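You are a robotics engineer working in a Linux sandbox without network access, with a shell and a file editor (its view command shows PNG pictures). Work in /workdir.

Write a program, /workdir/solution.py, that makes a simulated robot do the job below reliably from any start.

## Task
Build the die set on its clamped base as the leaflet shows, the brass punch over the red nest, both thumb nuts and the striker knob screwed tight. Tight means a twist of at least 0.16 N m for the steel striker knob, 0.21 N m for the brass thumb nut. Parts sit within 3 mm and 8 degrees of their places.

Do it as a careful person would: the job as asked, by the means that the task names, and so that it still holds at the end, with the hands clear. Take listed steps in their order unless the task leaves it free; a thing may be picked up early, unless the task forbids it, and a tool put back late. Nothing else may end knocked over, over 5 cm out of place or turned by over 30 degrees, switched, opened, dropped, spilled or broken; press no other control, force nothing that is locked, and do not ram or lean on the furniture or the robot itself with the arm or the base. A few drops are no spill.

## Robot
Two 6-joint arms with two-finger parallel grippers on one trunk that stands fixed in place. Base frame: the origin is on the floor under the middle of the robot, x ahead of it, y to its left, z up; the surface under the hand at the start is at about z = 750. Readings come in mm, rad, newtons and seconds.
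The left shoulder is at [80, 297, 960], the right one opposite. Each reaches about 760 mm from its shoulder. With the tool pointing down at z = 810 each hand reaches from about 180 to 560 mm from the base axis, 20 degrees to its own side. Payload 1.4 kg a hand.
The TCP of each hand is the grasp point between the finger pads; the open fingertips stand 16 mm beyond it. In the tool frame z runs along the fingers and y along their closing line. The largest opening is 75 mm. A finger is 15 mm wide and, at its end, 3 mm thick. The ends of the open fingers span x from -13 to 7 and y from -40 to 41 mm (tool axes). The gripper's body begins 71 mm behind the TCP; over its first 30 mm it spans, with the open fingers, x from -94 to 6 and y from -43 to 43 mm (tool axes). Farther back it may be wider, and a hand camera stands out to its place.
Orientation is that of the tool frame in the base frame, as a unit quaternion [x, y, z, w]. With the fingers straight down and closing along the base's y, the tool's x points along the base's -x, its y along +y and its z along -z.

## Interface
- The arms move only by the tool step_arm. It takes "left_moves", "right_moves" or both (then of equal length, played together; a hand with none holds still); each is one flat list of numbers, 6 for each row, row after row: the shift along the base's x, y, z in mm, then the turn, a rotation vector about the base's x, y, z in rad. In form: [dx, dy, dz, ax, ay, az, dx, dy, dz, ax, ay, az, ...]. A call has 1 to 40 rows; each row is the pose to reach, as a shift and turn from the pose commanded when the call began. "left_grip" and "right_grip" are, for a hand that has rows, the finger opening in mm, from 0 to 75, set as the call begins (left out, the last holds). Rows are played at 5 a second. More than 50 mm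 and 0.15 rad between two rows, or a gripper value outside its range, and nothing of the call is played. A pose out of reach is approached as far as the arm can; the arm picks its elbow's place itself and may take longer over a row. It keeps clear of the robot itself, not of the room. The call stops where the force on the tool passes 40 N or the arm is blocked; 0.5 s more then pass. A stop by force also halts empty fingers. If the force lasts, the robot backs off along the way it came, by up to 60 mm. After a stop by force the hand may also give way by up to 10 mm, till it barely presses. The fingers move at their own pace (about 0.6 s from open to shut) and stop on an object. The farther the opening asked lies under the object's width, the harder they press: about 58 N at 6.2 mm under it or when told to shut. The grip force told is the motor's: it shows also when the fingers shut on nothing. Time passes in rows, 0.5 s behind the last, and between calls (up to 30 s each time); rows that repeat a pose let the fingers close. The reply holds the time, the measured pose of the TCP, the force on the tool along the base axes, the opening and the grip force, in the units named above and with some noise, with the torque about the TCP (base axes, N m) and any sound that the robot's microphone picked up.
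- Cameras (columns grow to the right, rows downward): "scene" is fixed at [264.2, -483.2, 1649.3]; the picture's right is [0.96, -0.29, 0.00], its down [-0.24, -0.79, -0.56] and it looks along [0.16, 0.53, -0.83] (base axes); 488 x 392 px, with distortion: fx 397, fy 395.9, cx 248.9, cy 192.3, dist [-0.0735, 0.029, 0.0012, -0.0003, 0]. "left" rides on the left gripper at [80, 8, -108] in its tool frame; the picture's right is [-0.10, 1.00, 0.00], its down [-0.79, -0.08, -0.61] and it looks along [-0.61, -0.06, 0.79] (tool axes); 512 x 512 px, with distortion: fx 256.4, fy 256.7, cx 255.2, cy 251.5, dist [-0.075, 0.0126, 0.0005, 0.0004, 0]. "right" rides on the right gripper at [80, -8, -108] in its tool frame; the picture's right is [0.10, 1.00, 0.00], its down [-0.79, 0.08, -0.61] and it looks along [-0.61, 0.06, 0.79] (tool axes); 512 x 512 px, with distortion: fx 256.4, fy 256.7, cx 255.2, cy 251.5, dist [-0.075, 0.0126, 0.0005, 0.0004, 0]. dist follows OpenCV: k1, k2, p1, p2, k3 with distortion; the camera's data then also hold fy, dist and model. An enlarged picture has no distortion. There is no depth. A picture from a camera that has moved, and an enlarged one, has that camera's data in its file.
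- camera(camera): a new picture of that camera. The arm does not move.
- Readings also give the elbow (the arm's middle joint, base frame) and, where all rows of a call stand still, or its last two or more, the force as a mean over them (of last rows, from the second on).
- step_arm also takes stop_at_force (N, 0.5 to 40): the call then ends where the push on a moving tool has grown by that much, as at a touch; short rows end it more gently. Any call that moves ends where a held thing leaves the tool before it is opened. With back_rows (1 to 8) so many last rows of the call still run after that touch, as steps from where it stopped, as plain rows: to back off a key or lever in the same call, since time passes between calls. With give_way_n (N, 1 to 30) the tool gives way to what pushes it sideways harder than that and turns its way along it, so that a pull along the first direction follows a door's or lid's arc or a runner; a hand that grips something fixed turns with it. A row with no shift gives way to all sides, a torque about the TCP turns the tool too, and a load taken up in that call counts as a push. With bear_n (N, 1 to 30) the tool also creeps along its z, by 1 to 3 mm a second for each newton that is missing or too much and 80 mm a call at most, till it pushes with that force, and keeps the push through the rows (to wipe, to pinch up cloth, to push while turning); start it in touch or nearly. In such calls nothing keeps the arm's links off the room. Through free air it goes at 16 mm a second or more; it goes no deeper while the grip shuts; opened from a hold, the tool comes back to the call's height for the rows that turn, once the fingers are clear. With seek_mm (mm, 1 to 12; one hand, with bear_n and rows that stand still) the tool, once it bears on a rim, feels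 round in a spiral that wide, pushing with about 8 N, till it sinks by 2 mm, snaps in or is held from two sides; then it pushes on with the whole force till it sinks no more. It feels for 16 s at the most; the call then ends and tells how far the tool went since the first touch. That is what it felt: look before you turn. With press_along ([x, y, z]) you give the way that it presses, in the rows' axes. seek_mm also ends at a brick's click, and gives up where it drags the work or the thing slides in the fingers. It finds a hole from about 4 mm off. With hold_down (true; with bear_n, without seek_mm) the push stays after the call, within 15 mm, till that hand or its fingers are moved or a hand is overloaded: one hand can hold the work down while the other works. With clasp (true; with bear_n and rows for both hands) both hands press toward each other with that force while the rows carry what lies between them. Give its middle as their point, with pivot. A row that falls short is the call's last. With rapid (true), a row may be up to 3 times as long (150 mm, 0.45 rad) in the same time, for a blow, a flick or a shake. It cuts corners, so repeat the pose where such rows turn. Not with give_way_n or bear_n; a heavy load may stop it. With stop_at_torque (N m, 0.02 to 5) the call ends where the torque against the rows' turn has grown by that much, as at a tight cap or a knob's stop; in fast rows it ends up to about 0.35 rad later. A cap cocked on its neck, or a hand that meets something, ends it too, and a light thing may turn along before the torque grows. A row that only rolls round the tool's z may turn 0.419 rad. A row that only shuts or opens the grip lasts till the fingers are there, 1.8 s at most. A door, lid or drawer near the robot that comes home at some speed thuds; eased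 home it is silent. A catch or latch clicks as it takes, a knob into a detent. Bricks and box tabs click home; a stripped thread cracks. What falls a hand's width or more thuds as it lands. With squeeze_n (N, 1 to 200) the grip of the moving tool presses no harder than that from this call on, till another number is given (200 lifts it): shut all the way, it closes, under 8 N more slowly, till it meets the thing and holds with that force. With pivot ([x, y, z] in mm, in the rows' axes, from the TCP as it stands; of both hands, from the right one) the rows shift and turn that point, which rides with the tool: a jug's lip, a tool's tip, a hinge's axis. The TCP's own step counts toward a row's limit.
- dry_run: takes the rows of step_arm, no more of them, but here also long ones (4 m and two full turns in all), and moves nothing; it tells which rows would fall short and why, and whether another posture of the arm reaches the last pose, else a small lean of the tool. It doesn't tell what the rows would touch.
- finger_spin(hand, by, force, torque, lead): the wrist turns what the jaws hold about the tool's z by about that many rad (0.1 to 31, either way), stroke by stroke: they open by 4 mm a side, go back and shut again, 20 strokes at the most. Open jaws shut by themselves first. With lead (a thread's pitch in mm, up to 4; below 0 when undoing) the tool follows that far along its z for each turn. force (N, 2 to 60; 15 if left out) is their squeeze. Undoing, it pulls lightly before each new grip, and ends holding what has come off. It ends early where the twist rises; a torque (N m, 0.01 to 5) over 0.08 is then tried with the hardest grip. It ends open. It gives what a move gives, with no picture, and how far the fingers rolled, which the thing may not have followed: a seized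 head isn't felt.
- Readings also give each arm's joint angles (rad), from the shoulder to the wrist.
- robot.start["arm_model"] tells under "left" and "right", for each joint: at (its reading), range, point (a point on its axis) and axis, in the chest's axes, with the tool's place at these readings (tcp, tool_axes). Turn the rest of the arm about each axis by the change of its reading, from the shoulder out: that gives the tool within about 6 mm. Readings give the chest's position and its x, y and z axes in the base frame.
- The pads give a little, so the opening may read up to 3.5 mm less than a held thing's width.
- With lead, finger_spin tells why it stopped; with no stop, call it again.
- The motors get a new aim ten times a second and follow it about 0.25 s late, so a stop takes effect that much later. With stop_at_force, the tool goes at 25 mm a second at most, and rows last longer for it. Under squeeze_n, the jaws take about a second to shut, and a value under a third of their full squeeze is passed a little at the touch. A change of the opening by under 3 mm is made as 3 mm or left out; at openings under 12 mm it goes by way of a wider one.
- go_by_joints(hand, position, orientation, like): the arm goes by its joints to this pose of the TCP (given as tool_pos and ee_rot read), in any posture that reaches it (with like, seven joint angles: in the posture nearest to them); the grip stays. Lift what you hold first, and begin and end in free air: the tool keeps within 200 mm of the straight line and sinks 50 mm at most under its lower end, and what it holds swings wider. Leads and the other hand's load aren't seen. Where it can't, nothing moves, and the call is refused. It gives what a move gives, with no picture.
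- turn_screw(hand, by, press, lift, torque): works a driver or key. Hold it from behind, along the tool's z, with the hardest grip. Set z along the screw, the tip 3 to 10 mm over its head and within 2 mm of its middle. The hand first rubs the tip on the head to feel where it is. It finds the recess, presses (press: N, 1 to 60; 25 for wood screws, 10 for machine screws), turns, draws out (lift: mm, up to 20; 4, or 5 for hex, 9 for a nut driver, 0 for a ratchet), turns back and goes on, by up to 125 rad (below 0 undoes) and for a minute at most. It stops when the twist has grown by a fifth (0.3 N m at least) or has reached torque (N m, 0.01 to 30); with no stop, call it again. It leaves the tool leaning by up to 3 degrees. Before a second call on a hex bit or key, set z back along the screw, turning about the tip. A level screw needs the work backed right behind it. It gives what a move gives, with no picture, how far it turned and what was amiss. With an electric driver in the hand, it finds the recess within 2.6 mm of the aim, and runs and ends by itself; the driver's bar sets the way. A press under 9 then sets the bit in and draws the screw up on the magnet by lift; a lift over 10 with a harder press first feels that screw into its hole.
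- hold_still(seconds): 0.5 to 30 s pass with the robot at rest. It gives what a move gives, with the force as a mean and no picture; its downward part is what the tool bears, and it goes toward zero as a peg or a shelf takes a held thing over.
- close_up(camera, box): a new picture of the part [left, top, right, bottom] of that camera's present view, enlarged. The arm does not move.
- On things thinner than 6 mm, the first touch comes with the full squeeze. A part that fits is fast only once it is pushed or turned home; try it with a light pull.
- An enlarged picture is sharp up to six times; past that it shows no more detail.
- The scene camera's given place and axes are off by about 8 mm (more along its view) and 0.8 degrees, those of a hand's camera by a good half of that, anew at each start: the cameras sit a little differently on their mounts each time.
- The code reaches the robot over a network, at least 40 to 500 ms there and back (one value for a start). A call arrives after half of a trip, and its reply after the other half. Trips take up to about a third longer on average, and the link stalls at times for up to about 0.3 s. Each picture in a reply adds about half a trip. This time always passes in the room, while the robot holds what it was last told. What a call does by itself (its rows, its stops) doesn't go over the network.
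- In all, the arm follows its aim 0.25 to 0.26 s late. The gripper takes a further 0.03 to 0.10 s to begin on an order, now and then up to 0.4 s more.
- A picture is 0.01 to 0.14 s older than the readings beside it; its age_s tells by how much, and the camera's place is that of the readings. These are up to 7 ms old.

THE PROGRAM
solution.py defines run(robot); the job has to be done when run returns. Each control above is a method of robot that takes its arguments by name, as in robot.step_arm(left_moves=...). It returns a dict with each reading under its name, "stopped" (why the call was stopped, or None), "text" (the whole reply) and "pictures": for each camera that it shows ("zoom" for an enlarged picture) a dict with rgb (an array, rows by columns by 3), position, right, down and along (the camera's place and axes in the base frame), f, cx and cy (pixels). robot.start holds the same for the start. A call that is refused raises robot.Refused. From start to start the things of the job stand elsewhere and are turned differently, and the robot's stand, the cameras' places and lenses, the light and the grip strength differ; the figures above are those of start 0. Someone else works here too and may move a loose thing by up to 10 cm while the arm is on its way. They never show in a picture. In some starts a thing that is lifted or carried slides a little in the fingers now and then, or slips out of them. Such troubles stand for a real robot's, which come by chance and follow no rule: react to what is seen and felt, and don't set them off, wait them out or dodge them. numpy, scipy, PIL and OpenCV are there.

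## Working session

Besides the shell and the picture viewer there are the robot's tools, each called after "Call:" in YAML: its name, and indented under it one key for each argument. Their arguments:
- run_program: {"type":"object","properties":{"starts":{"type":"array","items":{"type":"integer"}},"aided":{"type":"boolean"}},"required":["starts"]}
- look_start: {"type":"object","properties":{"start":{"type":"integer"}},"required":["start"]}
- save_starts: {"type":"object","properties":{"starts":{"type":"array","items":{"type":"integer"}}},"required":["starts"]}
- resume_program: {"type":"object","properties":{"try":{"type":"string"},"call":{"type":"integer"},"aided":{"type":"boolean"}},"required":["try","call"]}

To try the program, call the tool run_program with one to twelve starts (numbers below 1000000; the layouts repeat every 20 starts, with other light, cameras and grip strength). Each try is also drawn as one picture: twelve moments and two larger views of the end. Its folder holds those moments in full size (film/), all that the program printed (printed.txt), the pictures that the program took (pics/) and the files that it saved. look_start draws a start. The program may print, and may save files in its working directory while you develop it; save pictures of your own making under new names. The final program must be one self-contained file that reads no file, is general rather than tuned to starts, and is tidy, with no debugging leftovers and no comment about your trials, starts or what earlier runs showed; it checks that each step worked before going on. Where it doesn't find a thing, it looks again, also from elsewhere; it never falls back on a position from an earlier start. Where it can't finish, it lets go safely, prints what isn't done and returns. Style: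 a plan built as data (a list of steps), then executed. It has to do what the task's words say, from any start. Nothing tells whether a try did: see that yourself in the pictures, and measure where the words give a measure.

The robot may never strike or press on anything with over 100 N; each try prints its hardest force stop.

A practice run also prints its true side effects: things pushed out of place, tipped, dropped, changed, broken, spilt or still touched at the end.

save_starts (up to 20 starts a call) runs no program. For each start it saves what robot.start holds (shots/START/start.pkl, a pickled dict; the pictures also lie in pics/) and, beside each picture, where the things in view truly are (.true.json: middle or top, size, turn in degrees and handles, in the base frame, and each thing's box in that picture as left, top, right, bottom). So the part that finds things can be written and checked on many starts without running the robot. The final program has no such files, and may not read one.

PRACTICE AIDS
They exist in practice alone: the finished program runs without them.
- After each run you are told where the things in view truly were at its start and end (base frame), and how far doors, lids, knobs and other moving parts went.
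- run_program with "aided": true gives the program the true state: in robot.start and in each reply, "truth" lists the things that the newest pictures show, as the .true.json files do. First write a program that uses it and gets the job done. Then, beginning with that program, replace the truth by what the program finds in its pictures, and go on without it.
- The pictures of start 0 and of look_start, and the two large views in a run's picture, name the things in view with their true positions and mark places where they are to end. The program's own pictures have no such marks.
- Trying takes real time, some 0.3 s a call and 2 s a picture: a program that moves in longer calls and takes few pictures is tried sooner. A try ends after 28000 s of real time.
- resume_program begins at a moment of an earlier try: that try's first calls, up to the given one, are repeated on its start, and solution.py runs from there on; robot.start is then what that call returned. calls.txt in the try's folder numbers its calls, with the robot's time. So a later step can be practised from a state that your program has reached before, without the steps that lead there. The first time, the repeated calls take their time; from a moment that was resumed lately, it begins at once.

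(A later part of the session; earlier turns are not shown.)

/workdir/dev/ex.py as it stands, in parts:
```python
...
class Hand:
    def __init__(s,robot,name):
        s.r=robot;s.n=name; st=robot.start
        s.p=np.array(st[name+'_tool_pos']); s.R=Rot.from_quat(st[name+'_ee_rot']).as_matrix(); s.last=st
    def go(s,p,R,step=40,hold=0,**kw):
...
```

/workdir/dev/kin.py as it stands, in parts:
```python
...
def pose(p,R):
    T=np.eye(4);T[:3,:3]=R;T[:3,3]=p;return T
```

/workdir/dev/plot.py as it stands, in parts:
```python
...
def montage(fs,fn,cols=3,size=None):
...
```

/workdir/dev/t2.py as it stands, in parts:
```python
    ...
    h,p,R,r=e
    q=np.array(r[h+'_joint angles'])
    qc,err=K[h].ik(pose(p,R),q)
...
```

View /workdir/tmp/b.png

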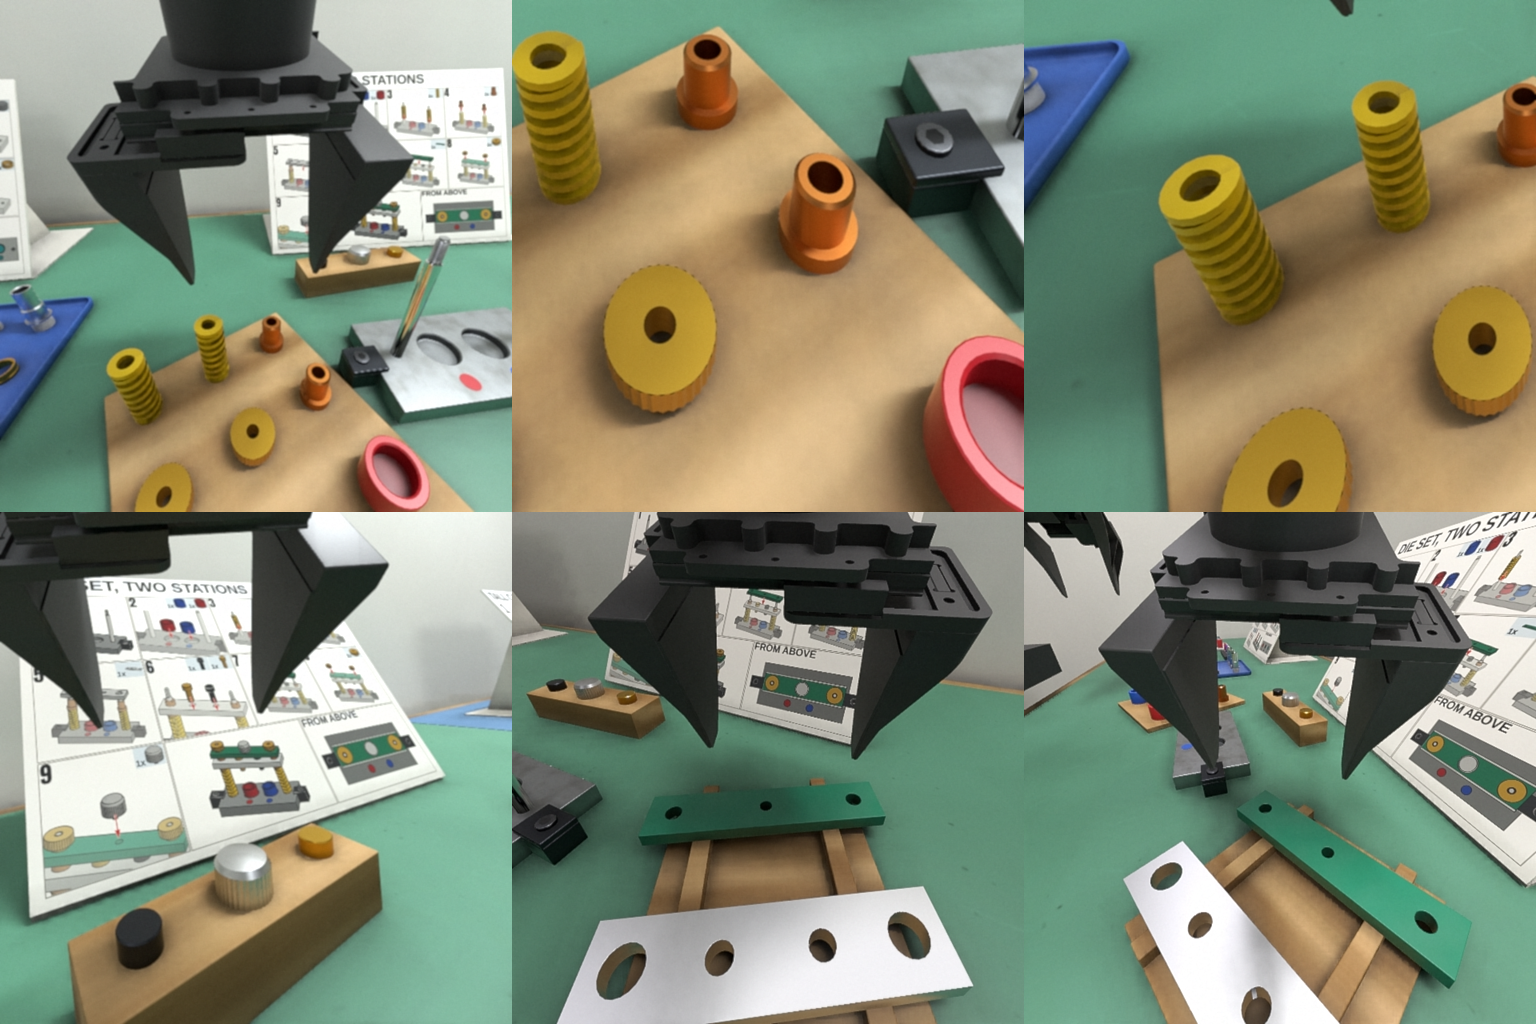

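```bash
cd /workdir; mkdir -p src; cat > src/a_geometry.py <<'EOF'
import itertools
from collections import namedtuple

import cv2
import numpy as np
from scipy.spatial import ConvexHull
from scipy.spatial.transform import Rotation

# ---------------------------------------------------------------- frames

UP = np.array([0.0, 0.0, 1.0])
norm = np.linalg.norm


def unit(v):
    return np.asarray(v, float) / max(norm(v), 1e-9)


def turn(vector):
    return Rotation.from_rotvec(np.asarray(vector, float)).as_matrix()


def turn_of(R):
    return Rotation.from_matrix(R).as_rotvec()


def frame(p=(0, 0, 0), R=None):
    T = np.eye(4)
    T[:3, 3] = p
    if R is not None:
        T[:3, :3] = R
    return T


def flat(x, y, z, yaw=0.0):
    """An upright frame; yaw in degrees."""
    return frame((x, y, z), turn(UP * np.radians(yaw)))


def inv(T):
    return frame(-T[:3, :3].T @ T[:3, 3], T[:3, :3].T)


def apply(T, P):
    return np.asarray(P, float) @ T[:3, :3].T + T[:3, 3]


def about(point, vector):
    """The motion that turns by a rotation vector about a point."""
    R = turn(vector)
    return frame(point - R @ point, R)


def shifted(T, d):
    return frame(T[:3, 3] + d, T[:3, :3])


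def between(A, B, s):
    w = turn_of(B[:3, :3] @ A[:3, :3].T)
    return frame(A[:3, 3] + s * (B[:3, 3] - A[:3, 3]), turn(s * w) @ A[:3, :3])


def gap(A, B):
    """Distance in mm and angle in degrees between two frames."""
    return norm(A[:3, 3] - B[:3, 3]), np.degrees(norm(turn_of(A[:3, :3] @ B[:3, :3].T)))


def yaw_of(T):
    return np.degrees(np.arctan2(T[1, 0], T[0, 0]))


def lean_of(T):
    return np.degrees(np.arccos(np.clip(T[2, 2], -1, 1)))


def wrap(degrees, period=360.0):
    return (degrees + period / 2) % period - period / 2


def swing(a, b):
    """The least rotation vector that takes direction a to direction b."""
    c = np.cross(a, b)
    return unit(c) * np.arctan2(norm(c), np.dot(a, b))


def tool_axes(heading, tilt, bank=0.0):
    """Tool pointing down, its camera looking toward `heading`, the fingers tilted that way."""
    return Rotation.from_euler("ZXY", [heading, bank, -tilt], degrees=True).as_matrix() @ np.diag([-1.0, 1, -1])


def modes(T, shift, angle):
    """Doubt about a frame: twists (columns) for shifts in mm and turns in degrees along its axes."""
    R, p = T[:3, :3], T[:3, 3]
    shift, angle = np.broadcast_to(shift, 3), np.radians(np.broadcast_to(angle, 3))
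    twists = [np.r_[R[:, i] * shift[i], 0, 0, 0] for i in range(3)]
    twists += [np.r_[np.cross(p, R[:, i]), R[:, i]] * angle[i] for i in range(3)]
    return np.array(twists).T


# ---------------------------------------------------------------- shapes


class Solid:
    """A convex body given by its corners."""

    def __init__(self, corners):
        self.corners = np.asarray(corners, float)
        planes = ConvexHull(self.corners).equations
        self.planes = planes[np.unique(planes.round(4), axis=0, return_index=True)[1]]
        self.middle = (self.corners.min(0) + self.corners.max(0)) / 2
        self.radius = norm(self.corners - self.middle, axis=1).max()

    def distance(self, P):
        return (P @ self.planes[:, :3].T + self.planes[:, 3]).max(1)

    def hides(self, eye, P, margin):
        """Which points lie behind the body, grown by `margin`, as seen from `eye`."""
        start = self.planes[:, :3] @ eye + self.planes[:, 3] - margin
        rate = (P - eye) @ self.planes[:, :3].T
        t = -start / np.where(np.abs(rate) < 1e-9, 1e-9, rate)
        enter = np.where(rate < 0, t, 0).max(1)
        leave = np.where(rate < 0, 1, t).min(1)
        return np.maximum(enter, 0) < np.minimum(leave, 1)


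def box_corners(xs, ys, zs):
    return list(itertools.product(xs, ys, zs))


def circle(n):
    a = (np.arange(n) + 0.5) * 2 * np.pi / n
    return np.c_[np.cos(a), np.sin(a), np.zeros(n)]


class Shape:
    """Something with edges to find in a picture, and solids that hide others or stand in the way."""
    solids = ()

    def edges(self, eye):
        """Points on the edges, the edges' directions there, and which of them show from `eye`."""
        return np.zeros((0, 3)), np.zeros((0, 3)), np.zeros(0, bool)


class Obstacle(Shape):
    def __init__(self, corners):
        self.solids = [Solid(corners)]


class Ring(Shape):
    """A level circle: the rim of a hole or of a painted dot."""

    def __init__(self, x, y, z, r):
        out = circle(int(np.clip(2.5 * r, 16, 32)))
        self.points, self.along, self.z = out * r + (x, y, z), np.cross(UP, out), z

    def edges(self, eye):
        return self.points, self.along, np.full(len(self.points), eye[2] > self.z)


class Block(Shape):
    """A box; its lowest edges, which lie in shadow when it stands on something, count only if `foot`."""

    def __init__(self, xs, ys, zs, step=5.0, foot=True):
        self.solids = [Solid(box_corners(xs, ys, zs))]
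        span, eye3, rows = np.array([xs, ys, zs], float), np.eye(3), []
        for a, i, j in itertools.product(range(3), (0, 1), (0, 1)):
            b, c = (a + 1) % 3, (a + 2) % 3
            if not foot and ((b == 2 and i == 0) or (c == 2 and j == 0)):
                continue
            n = max(2, round((span[a, 1] - span[a, 0]) / step))
            for s in (np.arange(n) + 1) / (n + 1):
                p = eye3[a] * (span[a, 0] + s * np.ptp(span[a])) + eye3[b] * span[b, i] + eye3[c] * span[c, j]
                rows.append([p, eye3[a], eye3[b] * (2 * i - 1), eye3[c] * (2 * j - 1)])
        self.points, self.along, self.face_a, self.face_b = np.array(rows).transpose(1, 0, 2)

    def edges(self, eye):
        view = eye - self.points
        view /= norm(view, axis=1)[:, None]
        a, b = (view * self.face_a).sum(1), (view * self.face_b).sum(1)
        grazing = (np.minimum(a, b) > 0) & (np.minimum(a, b) < 0.12)
        return self.points, self.along, (np.maximum(a, b) > 0.05) & ~grazing


class Lathe(Shape):
    """An upright turned part. `profile` is (radius, z) from the bottom up; its outline counts as
    edges, and so do the circles at the profile points listed in `creases`."""

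    def __init__(self, profile, creases=(), x=0.0, y=0.0, step=2.0):
        self.profile, self.creases, self.step = np.array(profile, float), creases, step
        self.origin = np.array([x, y, 0.0])
        d = np.diff(self.profile, axis=0)
        self.normals = np.vstack([(0, -1), np.c_[d[:, 1], -d[:, 0]] / norm(d, axis=1)[:, None], (0, 1)])
        runs = np.split(self.profile, 1 + np.flatnonzero(np.abs(d[:, 1]) < 1e-6))
        self.solids = [Solid(np.vstack([circle(16) * r + UP * z for r, z in run]) + self.origin) for run in runs]

    def edges(self, eye):
        eye = eye - self.origin
        points, along, shows = [], [], []
        for i, (r, z) in enumerate(self.profile):
            out = circle(int(np.clip(2 * np.pi * r / self.step, 16, 40)))
            P = out * r + UP * z
            below, above = (((eye - P) * (out * n[0] + UP * n[1])).sum(1) > 0 for n in self.normals[i:i + 2])
            points.append(P)
            along.append(np.cross(UP, out))
            shows.append((below != above) | (below & above & (i in self.creases)))
        for (r0, z0), (r1, z1), (nr, nz) in zip(self.profile, self.profile[1:], self.normals[1:]):
            n = int((z1 - z0) / self.step + 0.25)
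            if n == 0:
                continue
            cosine = (r0 - nz * (eye[2] - z0) / nr) / max(np.hypot(*eye[:2]), 1e-6)
            for side in (-1, 1):
                a = np.arctan2(eye[1], eye[0]) + side * np.arccos(np.clip(cosine, -1, 1))
                out = np.array([np.cos(a), np.sin(a), 0])
                A, B = out * r0 + UP * z0, out * r1 + UP * z1
                points.append(A + np.outer((np.arange(n) + 0.5) / n, B - A))
                along.append(np.tile(unit(B - A), (n, 1)))
                shows.append(np.full(n, abs(cosine) < 1))
        return np.vstack(points) + self.origin, np.vstack(along), np.concatenate(shows)


class Lines(Shape):
    """Straight edges that always show."""

    def __init__(self, segments, step=2.0):
        points, along = [], []
        for A, B in np.array(segments, float):
            n = max(2, round(norm(B - A) / step))
            points.append(A + np.outer((np.arange(n) + 0.5) / n, B - A))
            along.append(np.tile(unit(B - A), (n, 1)))
        self.points, self.along = np.vstack(points), np.vstack(along)

    def edges(self, eye):
        return self.points, self.along, np.ones(len(self.points), bool)


def edges_of(shapes, eye):
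    return [np.concatenate(x) for x in zip(*(s.edges(eye) for s in shapes))]


def hidden(P, screens):
    """Which points (camera frame) lie behind screens, each a (pose, shapes, margin)."""
    out = np.zeros(len(P), bool)
    for X, shapes, margin in screens:
        back = inv(X)
        eye, Q = back[:3, 3], apply(back, P)
        rays = (Q - eye) / norm(Q - eye, axis=1)[:, None]
        for solid in (s for shape in shapes for s in shape.solids):
            near = ~out & (norm(np.cross(rays, solid.middle - eye), axis=1) < solid.radius + 3)
            if near.any():
                out[near] = solid.hides(eye, Q[near], margin)
    return out
EOF
cat > src/b_vision.py <<'EOF'
# ---------------------------------------------------------------- fitting shapes to pictures


class Picture:
    """An enlarged picture: a pinhole camera without distortion."""

    def __init__(self, data):
        self.rgb, self.f = data["rgb"], float(data["f"])
        self.centre = np.array([data["cx"], data["cy"]], float)
        self.size = np.array(self.rgb.shape[1::-1])
        self.smooth = cv2.GaussianBlur(np.sqrt(self.rgb.astype(np.float32) + 4) * 22, (0, 0), 0.8)

    def project(self, P):
        return P[..., :2] / np.maximum(P[..., 2:], 1) * self.f + self.centre

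    def shows(self, P, border=4):
        uv = self.project(P)
        return (P[..., 2] > 20) & (uv > border).all(-1) & (uv < self.size - 1 - border).all(-1)

    def sample(self, uv, image=None):
        uv = np.asarray(uv, np.float32)
        grid = uv.reshape(len(uv), -1, 2)
        image = self.smooth if image is None else image
        out = cv2.remap(image, grid, None, cv2.INTER_LINEAR, borderMode=cv2.BORDER_REPLICATE)
        return out.reshape(uv.shape[:-1] + image.shape[2:])

    def edge_profiles(self, uv, normal, reach):
        """How clearly an edge runs across each normal, pixel by pixel, from 0 to 1."""
        steps = np.arange(-reach - 1, reach + 2)[None, None, :, None]
        sides = np.array([-2.0, 0.0, 2.0])[None, :, None, None]
        tangent = normal[:, ::-1] * (1, -1)
        colour = self.sample(uv[:, None, None] + steps * normal[:, None, None] + sides * tangent[:, None, None])
        across = norm((colour[:, :, 2:] - colour[:, :, :-2]).mean(1), axis=-1) / 2
        lengthwise = norm(colour[:, 2, 1:-1] - colour[:, 0, 1:-1], axis=-1) / 4
        clear = np.maximum(across - 0.7 * lengthwise, 0)
        return across, clear ** 2 / (clear ** 2 + 3.0 ** 2)


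Fit = namedtuple("Fit", "pose doubt share count")


def moved(X, twist):
    return frame(twist[:3], turn(twist[3:])) @ X


class Traces:
    """The edges that a picture shows near those of a body at pose X (camera frame)."""

    def __init__(self, picture, X, P, along, doubt, most):
        self.picture, self.P = picture, P
        Q = apply(X, P)
        self.uv = picture.project(Q)
        tangent = picture.project(Q + 0.1 * along @ X[:3, :3].T) - self.uv
        self.normal = tangent[:, ::-1] * (1, -1) / np.maximum(norm(tangent, axis=1), 1e-9)[:, None]
        self.scale = picture.f / Q[:, 2]
        spread = norm(self.rates(X) @ doubt, axis=1)
        self.reach = int(np.clip(np.ceil(3 * np.percentile(spread, 90)), 4, most))
        strength, clear = picture.edge_profiles(self.uv, self.normal, self.reach)
        a, b, c = strength[:, :-2], strength[:, 1:-1], strength[:, 2:]
        self.peaks = np.where((b >= a) & (b > c), clear[:, 1:-1], 0)
        self.peaks *= np.sqrt(b / np.maximum(cv2.dilate(b, np.ones((1, 9), np.uint8)), 1e-6))
        self.offsets = np.arange(1 - self.reach, self.reach) + 0.5 * (c - a) / np.maximum(2 * b - a - c, 1e-6)
        self.noise = np.hypot(0.5, 0.12 * self.scale)

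    def rates(self, X):
        """Pixels along each normal for a twist of the body."""
        Q = apply(X, self.P)
        pull = np.c_[self.normal, -(self.normal * Q[:, :2]).sum(1) / Q[:, 2]] * (self.picture.f / Q[:, 2:])
        return np.c_[pull, np.cross(Q, pull)]

    def misses(self, X):
        now = ((self.picture.project(apply(X, self.P)) - self.uv) * self.normal).sum(1)
        return self.offsets - now[:, None]

    def nearest(self, X, slack):
        """For each point the miss to the likeliest edge, and how likely that is."""
        miss = self.misses(X)
        likely = self.peaks * np.exp(-0.5 * np.minimum((miss / (slack * self.noise[:, None])) ** 2, 50))
        best = likely.argmax(1)[:, None]
        return np.take_along_axis(miss, best, 1)[:, 0], np.take_along_axis(likely, best, 1)[:, 0]

    def votes(self, shifts, width):
        """Summed edge evidence for trial shifts (trials by points, pixels)."""
        k = np.exp(-0.5 * (np.arange(-int(2.5 * width), int(2.5 * width) + 1) / width) ** 2)
        n, pad = self.peaks.shape[1], len(k) // 2
        wide = np.pad(self.peaks, ((0, 0), (pad, pad)))
        table = np.max([wide[:, i:i + n] * w for i, w in enumerate(k)], axis=0)
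        table = np.pad(table, ((0, 0), (1, 1)))
        column = np.clip(np.rint(shifts).astype(np.int32) + self.reach, 0, n + 1)
        return table[np.arange(len(table)), column].sum(1)


def trace(pictures, X, shapes, screens, doubt, most=70):
    eye = inv(X)[:3, 3]
    P, along, shows = edges_of(shapes, eye)
    P, along = P[shows], along[shows]
    Q = apply(X, P)
    endwise = np.abs((along * (P - eye)).sum(1)) > 0.97 * norm(P - eye, axis=1)
    free = ~hidden(Q, [(X, shapes, -0.25)] + screens) & ~endwise
    out = []
    for picture in sorted(pictures, key=lambda p: -p.f):
        use = free & picture.shows(Q)
        if use.sum() >= 4:
            out.append(Traces(picture, X, P[use], along[use], doubt, most))
            free &= ~use
    return out


def polish(traces, X0, doubt, u, slacks):
    """Robust least squares for the pose moved(X0, doubt @ u), with u held near 0."""
    for slack in slacks:
        X = moved(X0, doubt @ u)
        H, g, score = np.eye(len(u)), -u, -0.5 * u @ u
        for t in traces:
            miss, likely = t.nearest(X, slack)
            J = t.rates(X) @ doubt
            w = likely / (2 * t.noise) ** 2
            H, g, score = H + J.T @ (J * w[:, None]), g + J.T @ (w * miss), score + likely.sum()
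        u = u + np.linalg.solve(H, g)
    return score, u, H


def search(traces, X, doubt, rng):
    """Likely poses within the doubt: random trials that gather round the best ones."""
    rates = [(t.rates(X) @ doubt).astype(np.float32) for t in traces]
    extent = max(np.percentile(norm(r, axis=1), 80) for r in rates)
    trials, radius = np.vstack([np.zeros(6), 1.2 * rng.standard_normal((2500, 6))]), 1.0
    while True:
        width = max(1.5, 0.3 * extent * radius)
        score = sum(t.votes(trials.astype(np.float32) @ r.T, width) for t, r in zip(traces, rates))
        best = trials[np.argsort(0.5 * (trials ** 2).sum(1) - score)]
        if width <= 1.5:
            return best[[0, 1, 3, 7, 15]]
        radius *= 0.55
        trials = np.vstack([best[:30], np.repeat(best[:30], 40, 0) + 0.6 * radius * rng.standard_normal((1200, 6))])


def fit(pictures, X, shapes, doubt, screens=()):
    """The pose in the camera's frame, near X, at which the shapes' edges lie on the pictures' edges.
    Also the doubt left, and the share and number of the edge points that were found."""
    values, vectors = np.linalg.eigh(doubt @ doubt.T)
    doubt = vectors * np.sqrt(np.maximum(values, 0))
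    traces = trace(pictures, X, shapes, list(screens), doubt)
    if not traces:
        return Fit(X, doubt, 0.0, 0)
    starts = [np.zeros(6), *search(traces, X, doubt, np.random.default_rng(0))]
    _, u, H = max((polish(traces, X, doubt, s, (4, 3, 2, 2, 1.5, 1.5)) for s in starts), key=lambda r: r[0])
    traces = trace(pictures, moved(X, doubt @ u), shapes, list(screens), doubt * 0)
    _, u, H = polish(traces, X, doubt, u, (3, 2, 2, 1.5, 1.5, 1.5))
    X = moved(X, doubt @ u)
    found = np.concatenate([t.nearest(X, 1.5)[1] for t in traces] + [[0]])
    return Fit(X, doubt @ np.linalg.cholesky(np.linalg.inv(H)), found.mean(), found.sum())
EOF
cat > dev/core.py <<'EOF'
import glob as _g
for _f in sorted(_g.glob('/workdir/src/*.py')):
    exec(compile(open(_f).read(),_f,'exec'))
import pickle,sys,time,json
from plot import *
np.set_printoptions(suppress=True,linewidth=200,precision=2)
def cam_pose(p):
    R=np.c_[p['right'],p['down'],p['along']]
    return frame(p['position'],Rotation.from_matrix(R).as_matrix())
def draw(pic,items,screens=(),scale=1):
    im=cv2.resize(pic.rgb[:,:,::-1].copy(),None,fx=scale,fy=scale,interpolation=cv2.INTER_CUBIC)
    for X,shapes in items:
        for t in trace([pic],X,shapes,list(screens),np.zeros((6,6))):
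            m,l=t.nearest(X,1.5)
            for uv,a in zip(t.uv,l):
                cv2.circle(im,tuple(int(x) for x in np.rint(((uv+.5)*scale-.5)*16)),int(14*max(1,scale*.7)),(255,255,0) if a>0.4 else (255,0,255),-1,cv2.LINE_AA,4)
    return im
def ray_plane(pic,C,uv,z):
    d=C[:3,:3]@np.r_[(np.array(uv)-pic.centre)/pic.f,1]
    return C[:3,3]+d*(z-C[2,3])/d[2]
EOF
cd dev; cat > t3.py <<'EOF'
from core import *
S=pickle.load(open('../runs/004_start0/shots.pkl','rb'))
# silver plate holes by homography (picture 0)
H=cv2.getPerspectiveTransform(np.float32([(179,303),(410,218),(437,257),(205,343)]),np.float32([(-82,20),(82,20),(82,-20),(-82,-20)]))
H=cv2.getPerspectiveTransform(np.float32([(705,300),(920,219),(941,269),(722,349)])-np.float32([512,0]),np.float32([(-82,20),(82,20),(82,-20),(-82,-20)]))
# bootstrap the base from picture 11
p=Picture(S[11]['pic']);C=cam_pose(S[11]['pic'])
pts=dict(c1=(183,250),c2=(379,76),c3=(445,202),c4=(268,316),red=(303,176),blue=(254,218),pr=(336,213),pb=(288,248),postr=(388,176),postb=(249,277))
W={k:ray_plane(p,C,v,770) for k,v in pts.items()}
o=(W['c1']+W['c2']+W['c3']+W['c4'])/4; ex=unit(W['c1']+W['c4']-W['c2']-W['c3']); ey=np.cross(UP,ex)
print(o,ex)
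for k,v in W.items(): print(k,(v-o)@ex,(v-o)@ey)
P=[ray_plane(Picture(S[47]['pic']),cam_pose(S[47]['pic']),np.array(uv)-512,778) for uv in [(622,971),(719,957),(822,944),(909,935)]]
for uv in [(622,971),(719,957),(822,944),(909,935),(601,920),(923,887),(972,987)]:
    print(ray_plane(Picture(S[47]['pic']),cam_pose(S[47]['pic']),511-(np.array(uv)-512),778))
EOF
python3 t3.py
```

```text
[478.72  14.21 770.  ] [ 0.01 -1.    0.  ]
c1 84.2091599224897 -40.80206229950725
c2 -84.10600507063297 -39.64152387871401
c3 -84.29191351801488 39.64152387871402
c4 84.18875866615815 40.80206229950725
red -20.528772137811323 -27.016888164412332
blue 24.29115367241655 -26.711838641763112
pr -22.216583983099053 3.1974859246798335
pb 22.16109750547048 3.047894185018522
postr -62.608164137251094 3.789377410793839
postb 64.7833876079408 3.259882170779001
[ 453.06 -202.05  778.  ]
[ 473.8 -234.9  778. ]
[ 497.43 -273.63  778.  ]
[ 518.37 -309.43  778.  ]
[ 461.82 -176.72  778.  ]
[ 545.98 -315.2   778.  ]
[ 509.75 -334.14  778.  ]
```

```bash
cd /workdir/dev; cat > bundle.py <<'EOF'
from core import *
def all_traces(pics,X,shapes,screens,reach):
    eye=inv(X)[:3,3]; P,al,sh=edges_of(shapes,eye); Q=apply(X,P)
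    endwise=np.abs((al*(P-eye)).sum(1))>0.97*norm(P-eye,axis=1)
    free=sh&~hidden(Q,[(X,shapes,-0.25)]+screens)&~endwise
    out=[]
    for p in sorted(pics,key=lambda p:-p.f):
        use=free&p.shows(Q)
        if use.sum()>3:
            out.append((Traces(p,X,P[use],al[use],np.eye(6)*np.r_[99,99,99,0,0,0],reach),use)); free=free&~use
    return out
def bundle(make,par,free,views,slacks=(10,8,6,4,3,3,2,2,1.5,1.5,1.5),verbose=True):
    """views: list of dict(pics,X,screens)"""
    for slack in slacks:
        shapes=make(par); n=len(free); N=n+6*len(views); H=np.eye(N)*1e-3; g=np.zeros(N); tot=0;cnt=0
        H[:n,:n]+=np.eye(n)*0.3
        alt=[make({**par,k:par[k]+0.01}) for k in free]
        for vi,v in enumerate(views):
            X=v['X']; eye=inv(X)[:3,3]; P0=edges_of(shapes,eye)[0]
            dP=[]
            for a in alt:
                P1=edges_of(a,eye)[0]; dP.append((P1-P0)/0.01 if len(P1)==len(P0) else 0*P0)
            for t,use in all_traces(v['pics'],X,shapes,v.get('screens',[]),int(3*slack+3)):
                miss,l=t.nearest(X,slack); Jp=t.rates(X)
                J=np.zeros((len(miss),N)); J[:,n+6*vi:n+6*vi+6]=Jp
                for k in range(n): J[:,k]=((dP[k][use]@X[:3,:3].T)*Jp[:,:3]).sum(1)
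                w=l/t.noise**2; H+=J.T@(J*w[:,None]); g+=J.T@(w*miss); tot+=l.sum();cnt+=len(l)
        d=np.linalg.solve(H,g)
        for k,name in enumerate(free): par[name]+=d[k]
        for vi,v in enumerate(views): v['X']=moved(v['X'],d[n+6*vi:n+6*vi+6])
    sd=np.sqrt(np.diag(np.linalg.inv(H)))
    if verbose: print('share %.2f'%(tot/cnt),', '.join('%s %.2f(%.2f)'%(k,par[k],s) for k,s in zip(free,sd)))
    return par
def tool_pose(state,h):
    return frame(state[h+'_tool_pos'],Rotation.from_quat(state[h+'_ee_rot']).as_matrix())
def grip_screen(w):
    out=[]
    for s in (1,-1):
        y=lambda d:s*(w/2+d)
        out.append(Obstacle([(-2,y(0),16),(5,y(0),16),(-2,y(2.5),16),(5,y(2.5),16),(7,y(6),-2),(-15,y(6),-2),(13,y(0),-55),(-58,y(0),-55),(13,y(33),-55),(-58,y(33),-55)]))
    out.append(Obstacle(box_corners((-94,12),(-75,75),(-200,-55))))
    return out
def groups(S,tags):
    G={}
    for i,s in enumerate(S):
        if s['tag'] in tags: G.setdefault((s['hand'],s['state']['t']),[]).append(s)
    V=[]
    for (h,t),ss in G.items():
        C=cam_pose(ss[0]['pic']); T=tool_pose(ss[0]['state'],h)
        V.append(dict(pics=[Picture(s['pic']) for s in ss],C=C,T=T,hand=h,q=np.array(ss[0]['state'][h+'_joint angles']),state=ss[0]['state'],
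                      screens=[(inv(C)@T,grip_screen(ss[0]['state'][h+'_width']),5)]))
    return V
EOF
cat > t4.py <<'EOF'
from bundle import *
S=pickle.load(open('../runs/004_start0/shots.pkl','rb'))
def make(p):
    g=type('P',(),p)
    out=[Block((-g.L,g.L),(-g.W0,g.W1),(0,g.H),foot=False)]
    for s in (-1,1):
        out+=[Ring(s*g.px,-g.dy,g.H,g.dr),Ring(s*g.px,g.py,g.H,g.pr),
              Lathe([(g.r1,g.H),(g.r1,g.z1-1),(g.r1-1,g.z1),(g.r2,g.z1),(g.r2,g.z2-g.ch),(g.r2-g.ch,g.z2)],creases=(5,),x=s*g.X,y=0),
              Block(sorted((s*g.c0,s*g.c1)),(-g.cw,g.cw),(g.H,g.cz),step=3,foot=False),Obstacle(box_corners(sorted((s*g.L,s*g.c1)),(-g.cw,g.cw),(0,g.H)))]
    return out
par=dict(L=85.,W0=42.,W1=38.,H=20.,px=22.,py=0.,dy=30.,dr=7.,pr=17.,r1=5.,r2=4.,z1=120.,z2=137.,ch=1.2,X=64.,c0=77.,c1=105.,cw=12.,cz=26.)
V=groups(S,['base','basez','post'])
B=flat(480,14,750,-90)
for v in V:
    t=time.time()
    X=inv(v['C'])@B; D=modes(inv(v['C'])@v['T'],6,3)
    f=fit(v['pics'][:1],X,make(par),D,v['screens']); 
    f=fit(v['pics'][:1],f.pose,make(par),D*0.3,v['screens']); v['X']=f.pose
    print(f.share,f.count,(v['C']@f.pose)[:3,3],np.degrees(turn_of((v['C']@f.pose@inv(B))[:3,:3])),time.time()-t)
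montage([draw(v['pics'][0],[(v['X'],make(par))],v['screens']) for v in V[:6]],'../tmp/a.png',3)
pickle.dump([v['X'] for v in V],open('../tmp/baseX.pkl','wb'))
EOF
python3 t4.py
```

```text
0.4276210604372674 212.10004597688462 [482.38  11.67 746.93] [-0.35  1.12  1.99] 0.2696387767791748
0.550941846850636 272.16527234421415 [484.12   8.05 744.34] [-0.18  1.58  0.59] 0.19426774978637695
0.49623320195303866 195.0196483675442 [478.84   6.95 744.86] [-1.93  1.53  0.57] 0.16808485984802246
0.47784928089208734 234.1461476371228 [486.57  10.72 745.58] [0.18 0.62 1.24] 0.17061257362365723
0.4268451351991935 252.26547490272335 [486.96  17.63 744.53] [0.38 0.71 1.08] 0.2045753002166748
0.5264565383372456 185.8391580330477 [486.74   8.2  746.44] [-0.44  1.    0.34] 0.1700148582458496
0.37166344543401997 186.203386162444 [493.38  30.63 752.22] [ 2.07 -1.49  1.47] 0.2223820686340332
0.49711985837401534 250.05128876212973 [491.7   27.46 760.81] [ 2.16 -3.03  1.45] 0.1811962127685547/workdir/src/a_geometry.py:192: RuntimeWarning: invalid value encountered in divide
  self.normals = np.vstack([(0, -1), np.c_[d[:, 1], -d[:, 0]] / norm(d, axis=1)[:, None], (0, 1)])
```

View /workdir/tmp/a.png

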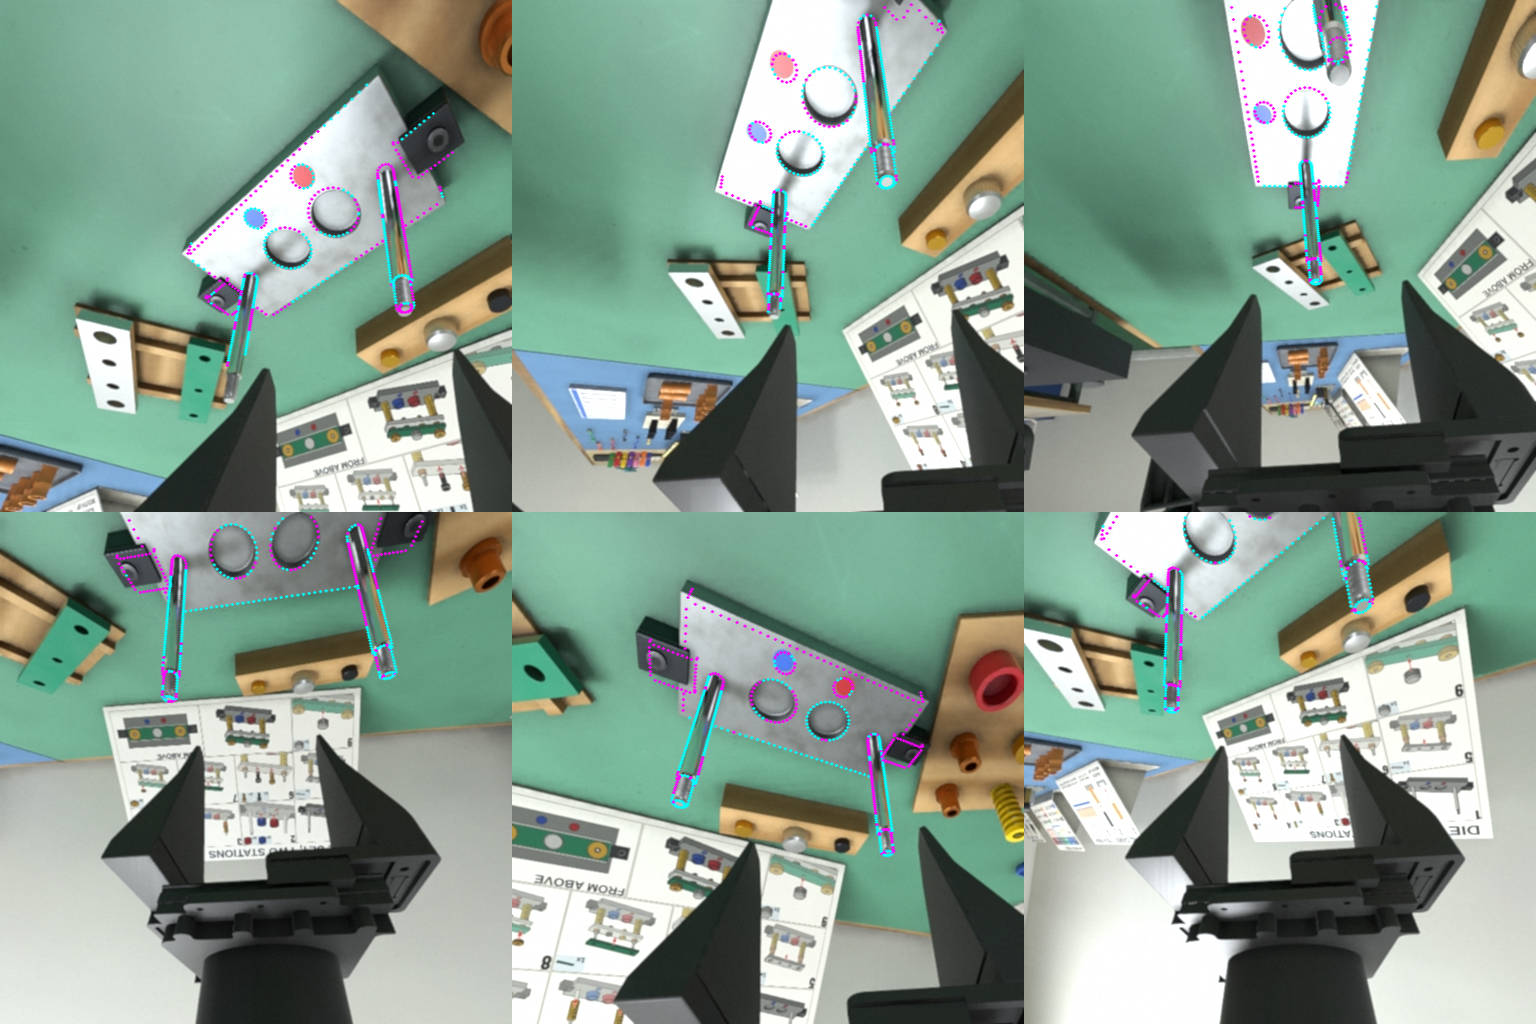

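```bash
cd /workdir/dev; cat > t5.py <<'EOF'
from bundle import *
S=pickle.load(open('../runs/004_start0/shots.pkl','rb'))
def silver(p):
    g=type('P',(),p)
    return [Block((-82,82),(-g.W,g.W),(0,g.H),step=4)]+[Ring(s*g.X,0,g.H,g.R) for s in (-1,1)]+[Ring(s*g.px,0,g.H,g.r) for s in (-1,1)]
def green(p):
    g=type('P',(),p)
    return [Block((-82,82),(-g.W,g.W),(0,g.H),step=4)]+[Ring(s*g.X,0,g.H,g.R) for s in (-1,1)]+[Ring(0,0,g.H,g.r)]
def rest(p):
    g=type('P',(),p)
    return [Block((-g.L,g.L),(-g.W,g.W),(0,g.H),foot=False)]+[Block(sorted((s*g.a,s*g.b)),(-g.W,g.W),(g.H,16),foot=False) for s in (-1,1)]
ims=[]
for make,par,B in [(silver,dict(W=20.,H=12.,X=64.,R=9.,px=22.,r=6.),flat(475,-261,766,-61)),(green,dict(W=17.,H=10.,X=64.,R=5.,r=4.),flat(550,-220,766,-61))]:
    V=groups(S,['plates','platesz'])
    for v in V:
        X=inv(v['C'])@B; D=modes(inv(v['C'])@v['T'],6,3)
        f=fit(v['pics'][:1],X,make(par),D,v['screens']); 
        f=fit(v['pics'][:1],f.pose,make(par),D*0.3,v['screens']); v['X']=f.pose
        print(f.share,f.count,(v['C']@f.pose)[:3,3]-B[:3,3],np.degrees(turn_of((v['C']@f.pose@inv(B))[:3,:3])))
    bundle(make,par,list(par),V,(6,4,3,3,2,2,1.5,1.5,1.5))
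    ims.append(draw(V[0]['pics'][0],[(V[0]['X'],make(par))],V[0]['screens']))
def make(p):
    g=type('P',(),p)
    out=[Block((-g.L,g.L),(-g.W0,g.W1),(0,g.H),foot=False)]
    for s in (-1,1):
        out+=[Ring(s*g.px,-g.dy,g.H,g.dr),Ring(s*g.px,g.py,g.H,g.pr),
              Lathe([(g.r1,g.H),(g.r1,g.z1-g.c),(g.r1-g.c,g.z1)],x=s*g.X),Lathe([(g.r2,g.z1),(g.r2,g.z2-g.ch),(g.r2-g.ch,g.z2)],creases=(2,),x=s*g.X,y=0),
              Block(sorted((s*g.c0,s*g.c1)),(g.cy-g.cw,g.cy+g.cw),(g.H,g.cz),step=3,foot=False),Obstacle(box_corners(sorted((s*g.L,s*g.c1)),(g.cy-g.cw,g.cy+g.cw),(0,g.H)))]
    return out
par=dict(L=86.,W0=45.,W1=37.,H=20.,px=22.,py=0.,dy=31.,dr=7.,pr=17.,r1=5.,r2=4.,z1=120.,z2=137.,ch=1.2,c=0.7,X=64.,c0=78.,c1=106.,cw=13.,cy=-4.,cz=26.)
V=groups(S,['base','basez','post'])
for v,X in zip(V,pickle.load(open('../tmp/baseX.pkl','rb'))): v['X']=X
free=[k for k in par if k not in('X','H')]
for it in range(2):
    for v in V: v['X']=fit(v['pics'][:1],v['X'],make(par),modes(inv(v['C'])@v['T'],3,1.5),v['screens']).pose
    bundle(make,par,free,V)
ims+=[draw(V[i]['pics'][j],[(V[i]['X'],make(par))],V[i]['screens']) for i,j in [(0,1),(0,2),(4,0),(7,0)]]
montage(ims,'../tmp/a.png',3)
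for v in V: print((v['C']@v['X'])[:3,3],np.degrees(turn_of((v['C']@v['X']@inv(flat(0,0,0,-90)))[:3,:3])))
EOF
python3 t5.py
```

```text
0.7770876125742997 141.42994548852255 [12.47  6.75 -2.2 ] [ 0.1  -3.77  1.55]
0.814175349843606 76.53248288529896 [ 9.81  9.4  -2.9 ] [ 0.16 -3.51  1.54]
0.8251257279738209 57.75880095816746 [ 6.04 13.35 -6.6 ] [ 1.5  -3.41  1.06]
0.8108083889193133 95.67538989247896 [13.72 -0.43 -3.5 ] [-1.06 -4.12  0.22]
share 0.85 W 20.01(0.05), H 5.87(0.33), X 63.97(0.05), R 9.33(0.03), px 23.03(0.04), r 6.34(0.02)
0.8803205645283866 169.02154838945023 [10.99  9.12  1.83] [-0.48 -4.13  1.26]
0.8398660013193545 161.25427225331606 [ 7.97 12.15  1.71] [-0.04 -3.72  1.48]
0.8299184742276271 104.56972775268102 [ 5.68 15.25  0.2 ] [ 1.08 -3.43  1.54]
0.8551526578729906 164.18931031161418 [10.4   1.92  2.53] [-0.95 -3.19  0.4 ]
share 0.88 W 17.00(1.82), H 10.00(1.82), X 64.20(0.04), R 5.43(0.03), r 4.29(0.03)
share 0.73 L 87.75(0.03), W0 45.81(0.02), W1 37.55(0.03), px 22.98(0.01), py -0.12(0.02), dy 32.09(0.03), dr 6.92(0.01), pr 17.31(0.01), r1 4.93(0.01), r2 3.98(0.01), z1 118.68(0.07), z2 136.01(0.06), ch 1.02(0.02), c 1.55(0.09), c0 81.35(0.04), c1 111.67(0.05), cw 11.60(0.02), cy -3.96(0.03), cz 24.76(0.05)
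share 0.76 L 87.73(0.03), W0 45.80(0.02), W1 37.56(0.03), px 23.00(0.01), py -0.12(0.02), dy 32.09(0.03), dr 6.92(0.01), pr 17.30(0.01), r1 4.93(0.01), r2 3.97(0.01), z1 117.95(0.07), z2 135.97(0.06), ch 1.00(0.02), c 0.84(0.09), c0 81.34(0.04), c1 111.66(0.05), cw 11.60(0.02), cy -3.97(0.03), cz 24.78(0.05)
[484.93  10.45 744.16] [0.17 1.36 0.72]
[483.69   8.82 745.17] [0.02 1.68 0.87]
[479.53   6.94 745.45] [0.42 1.77 0.51]
[487.26  10.37 746.11] [-0.17  0.87  0.44]
[487.61  17.2  745.35] [0.12 0.65 0.83]
[486.43   8.67 747.  ] [-0.33  1.26  0.78]
[497.83  28.4  754.12] [ 1.24 -3.96  1.13]
[494.97  34.13 752.72] [ 2.04 -4.19  1.48]
```

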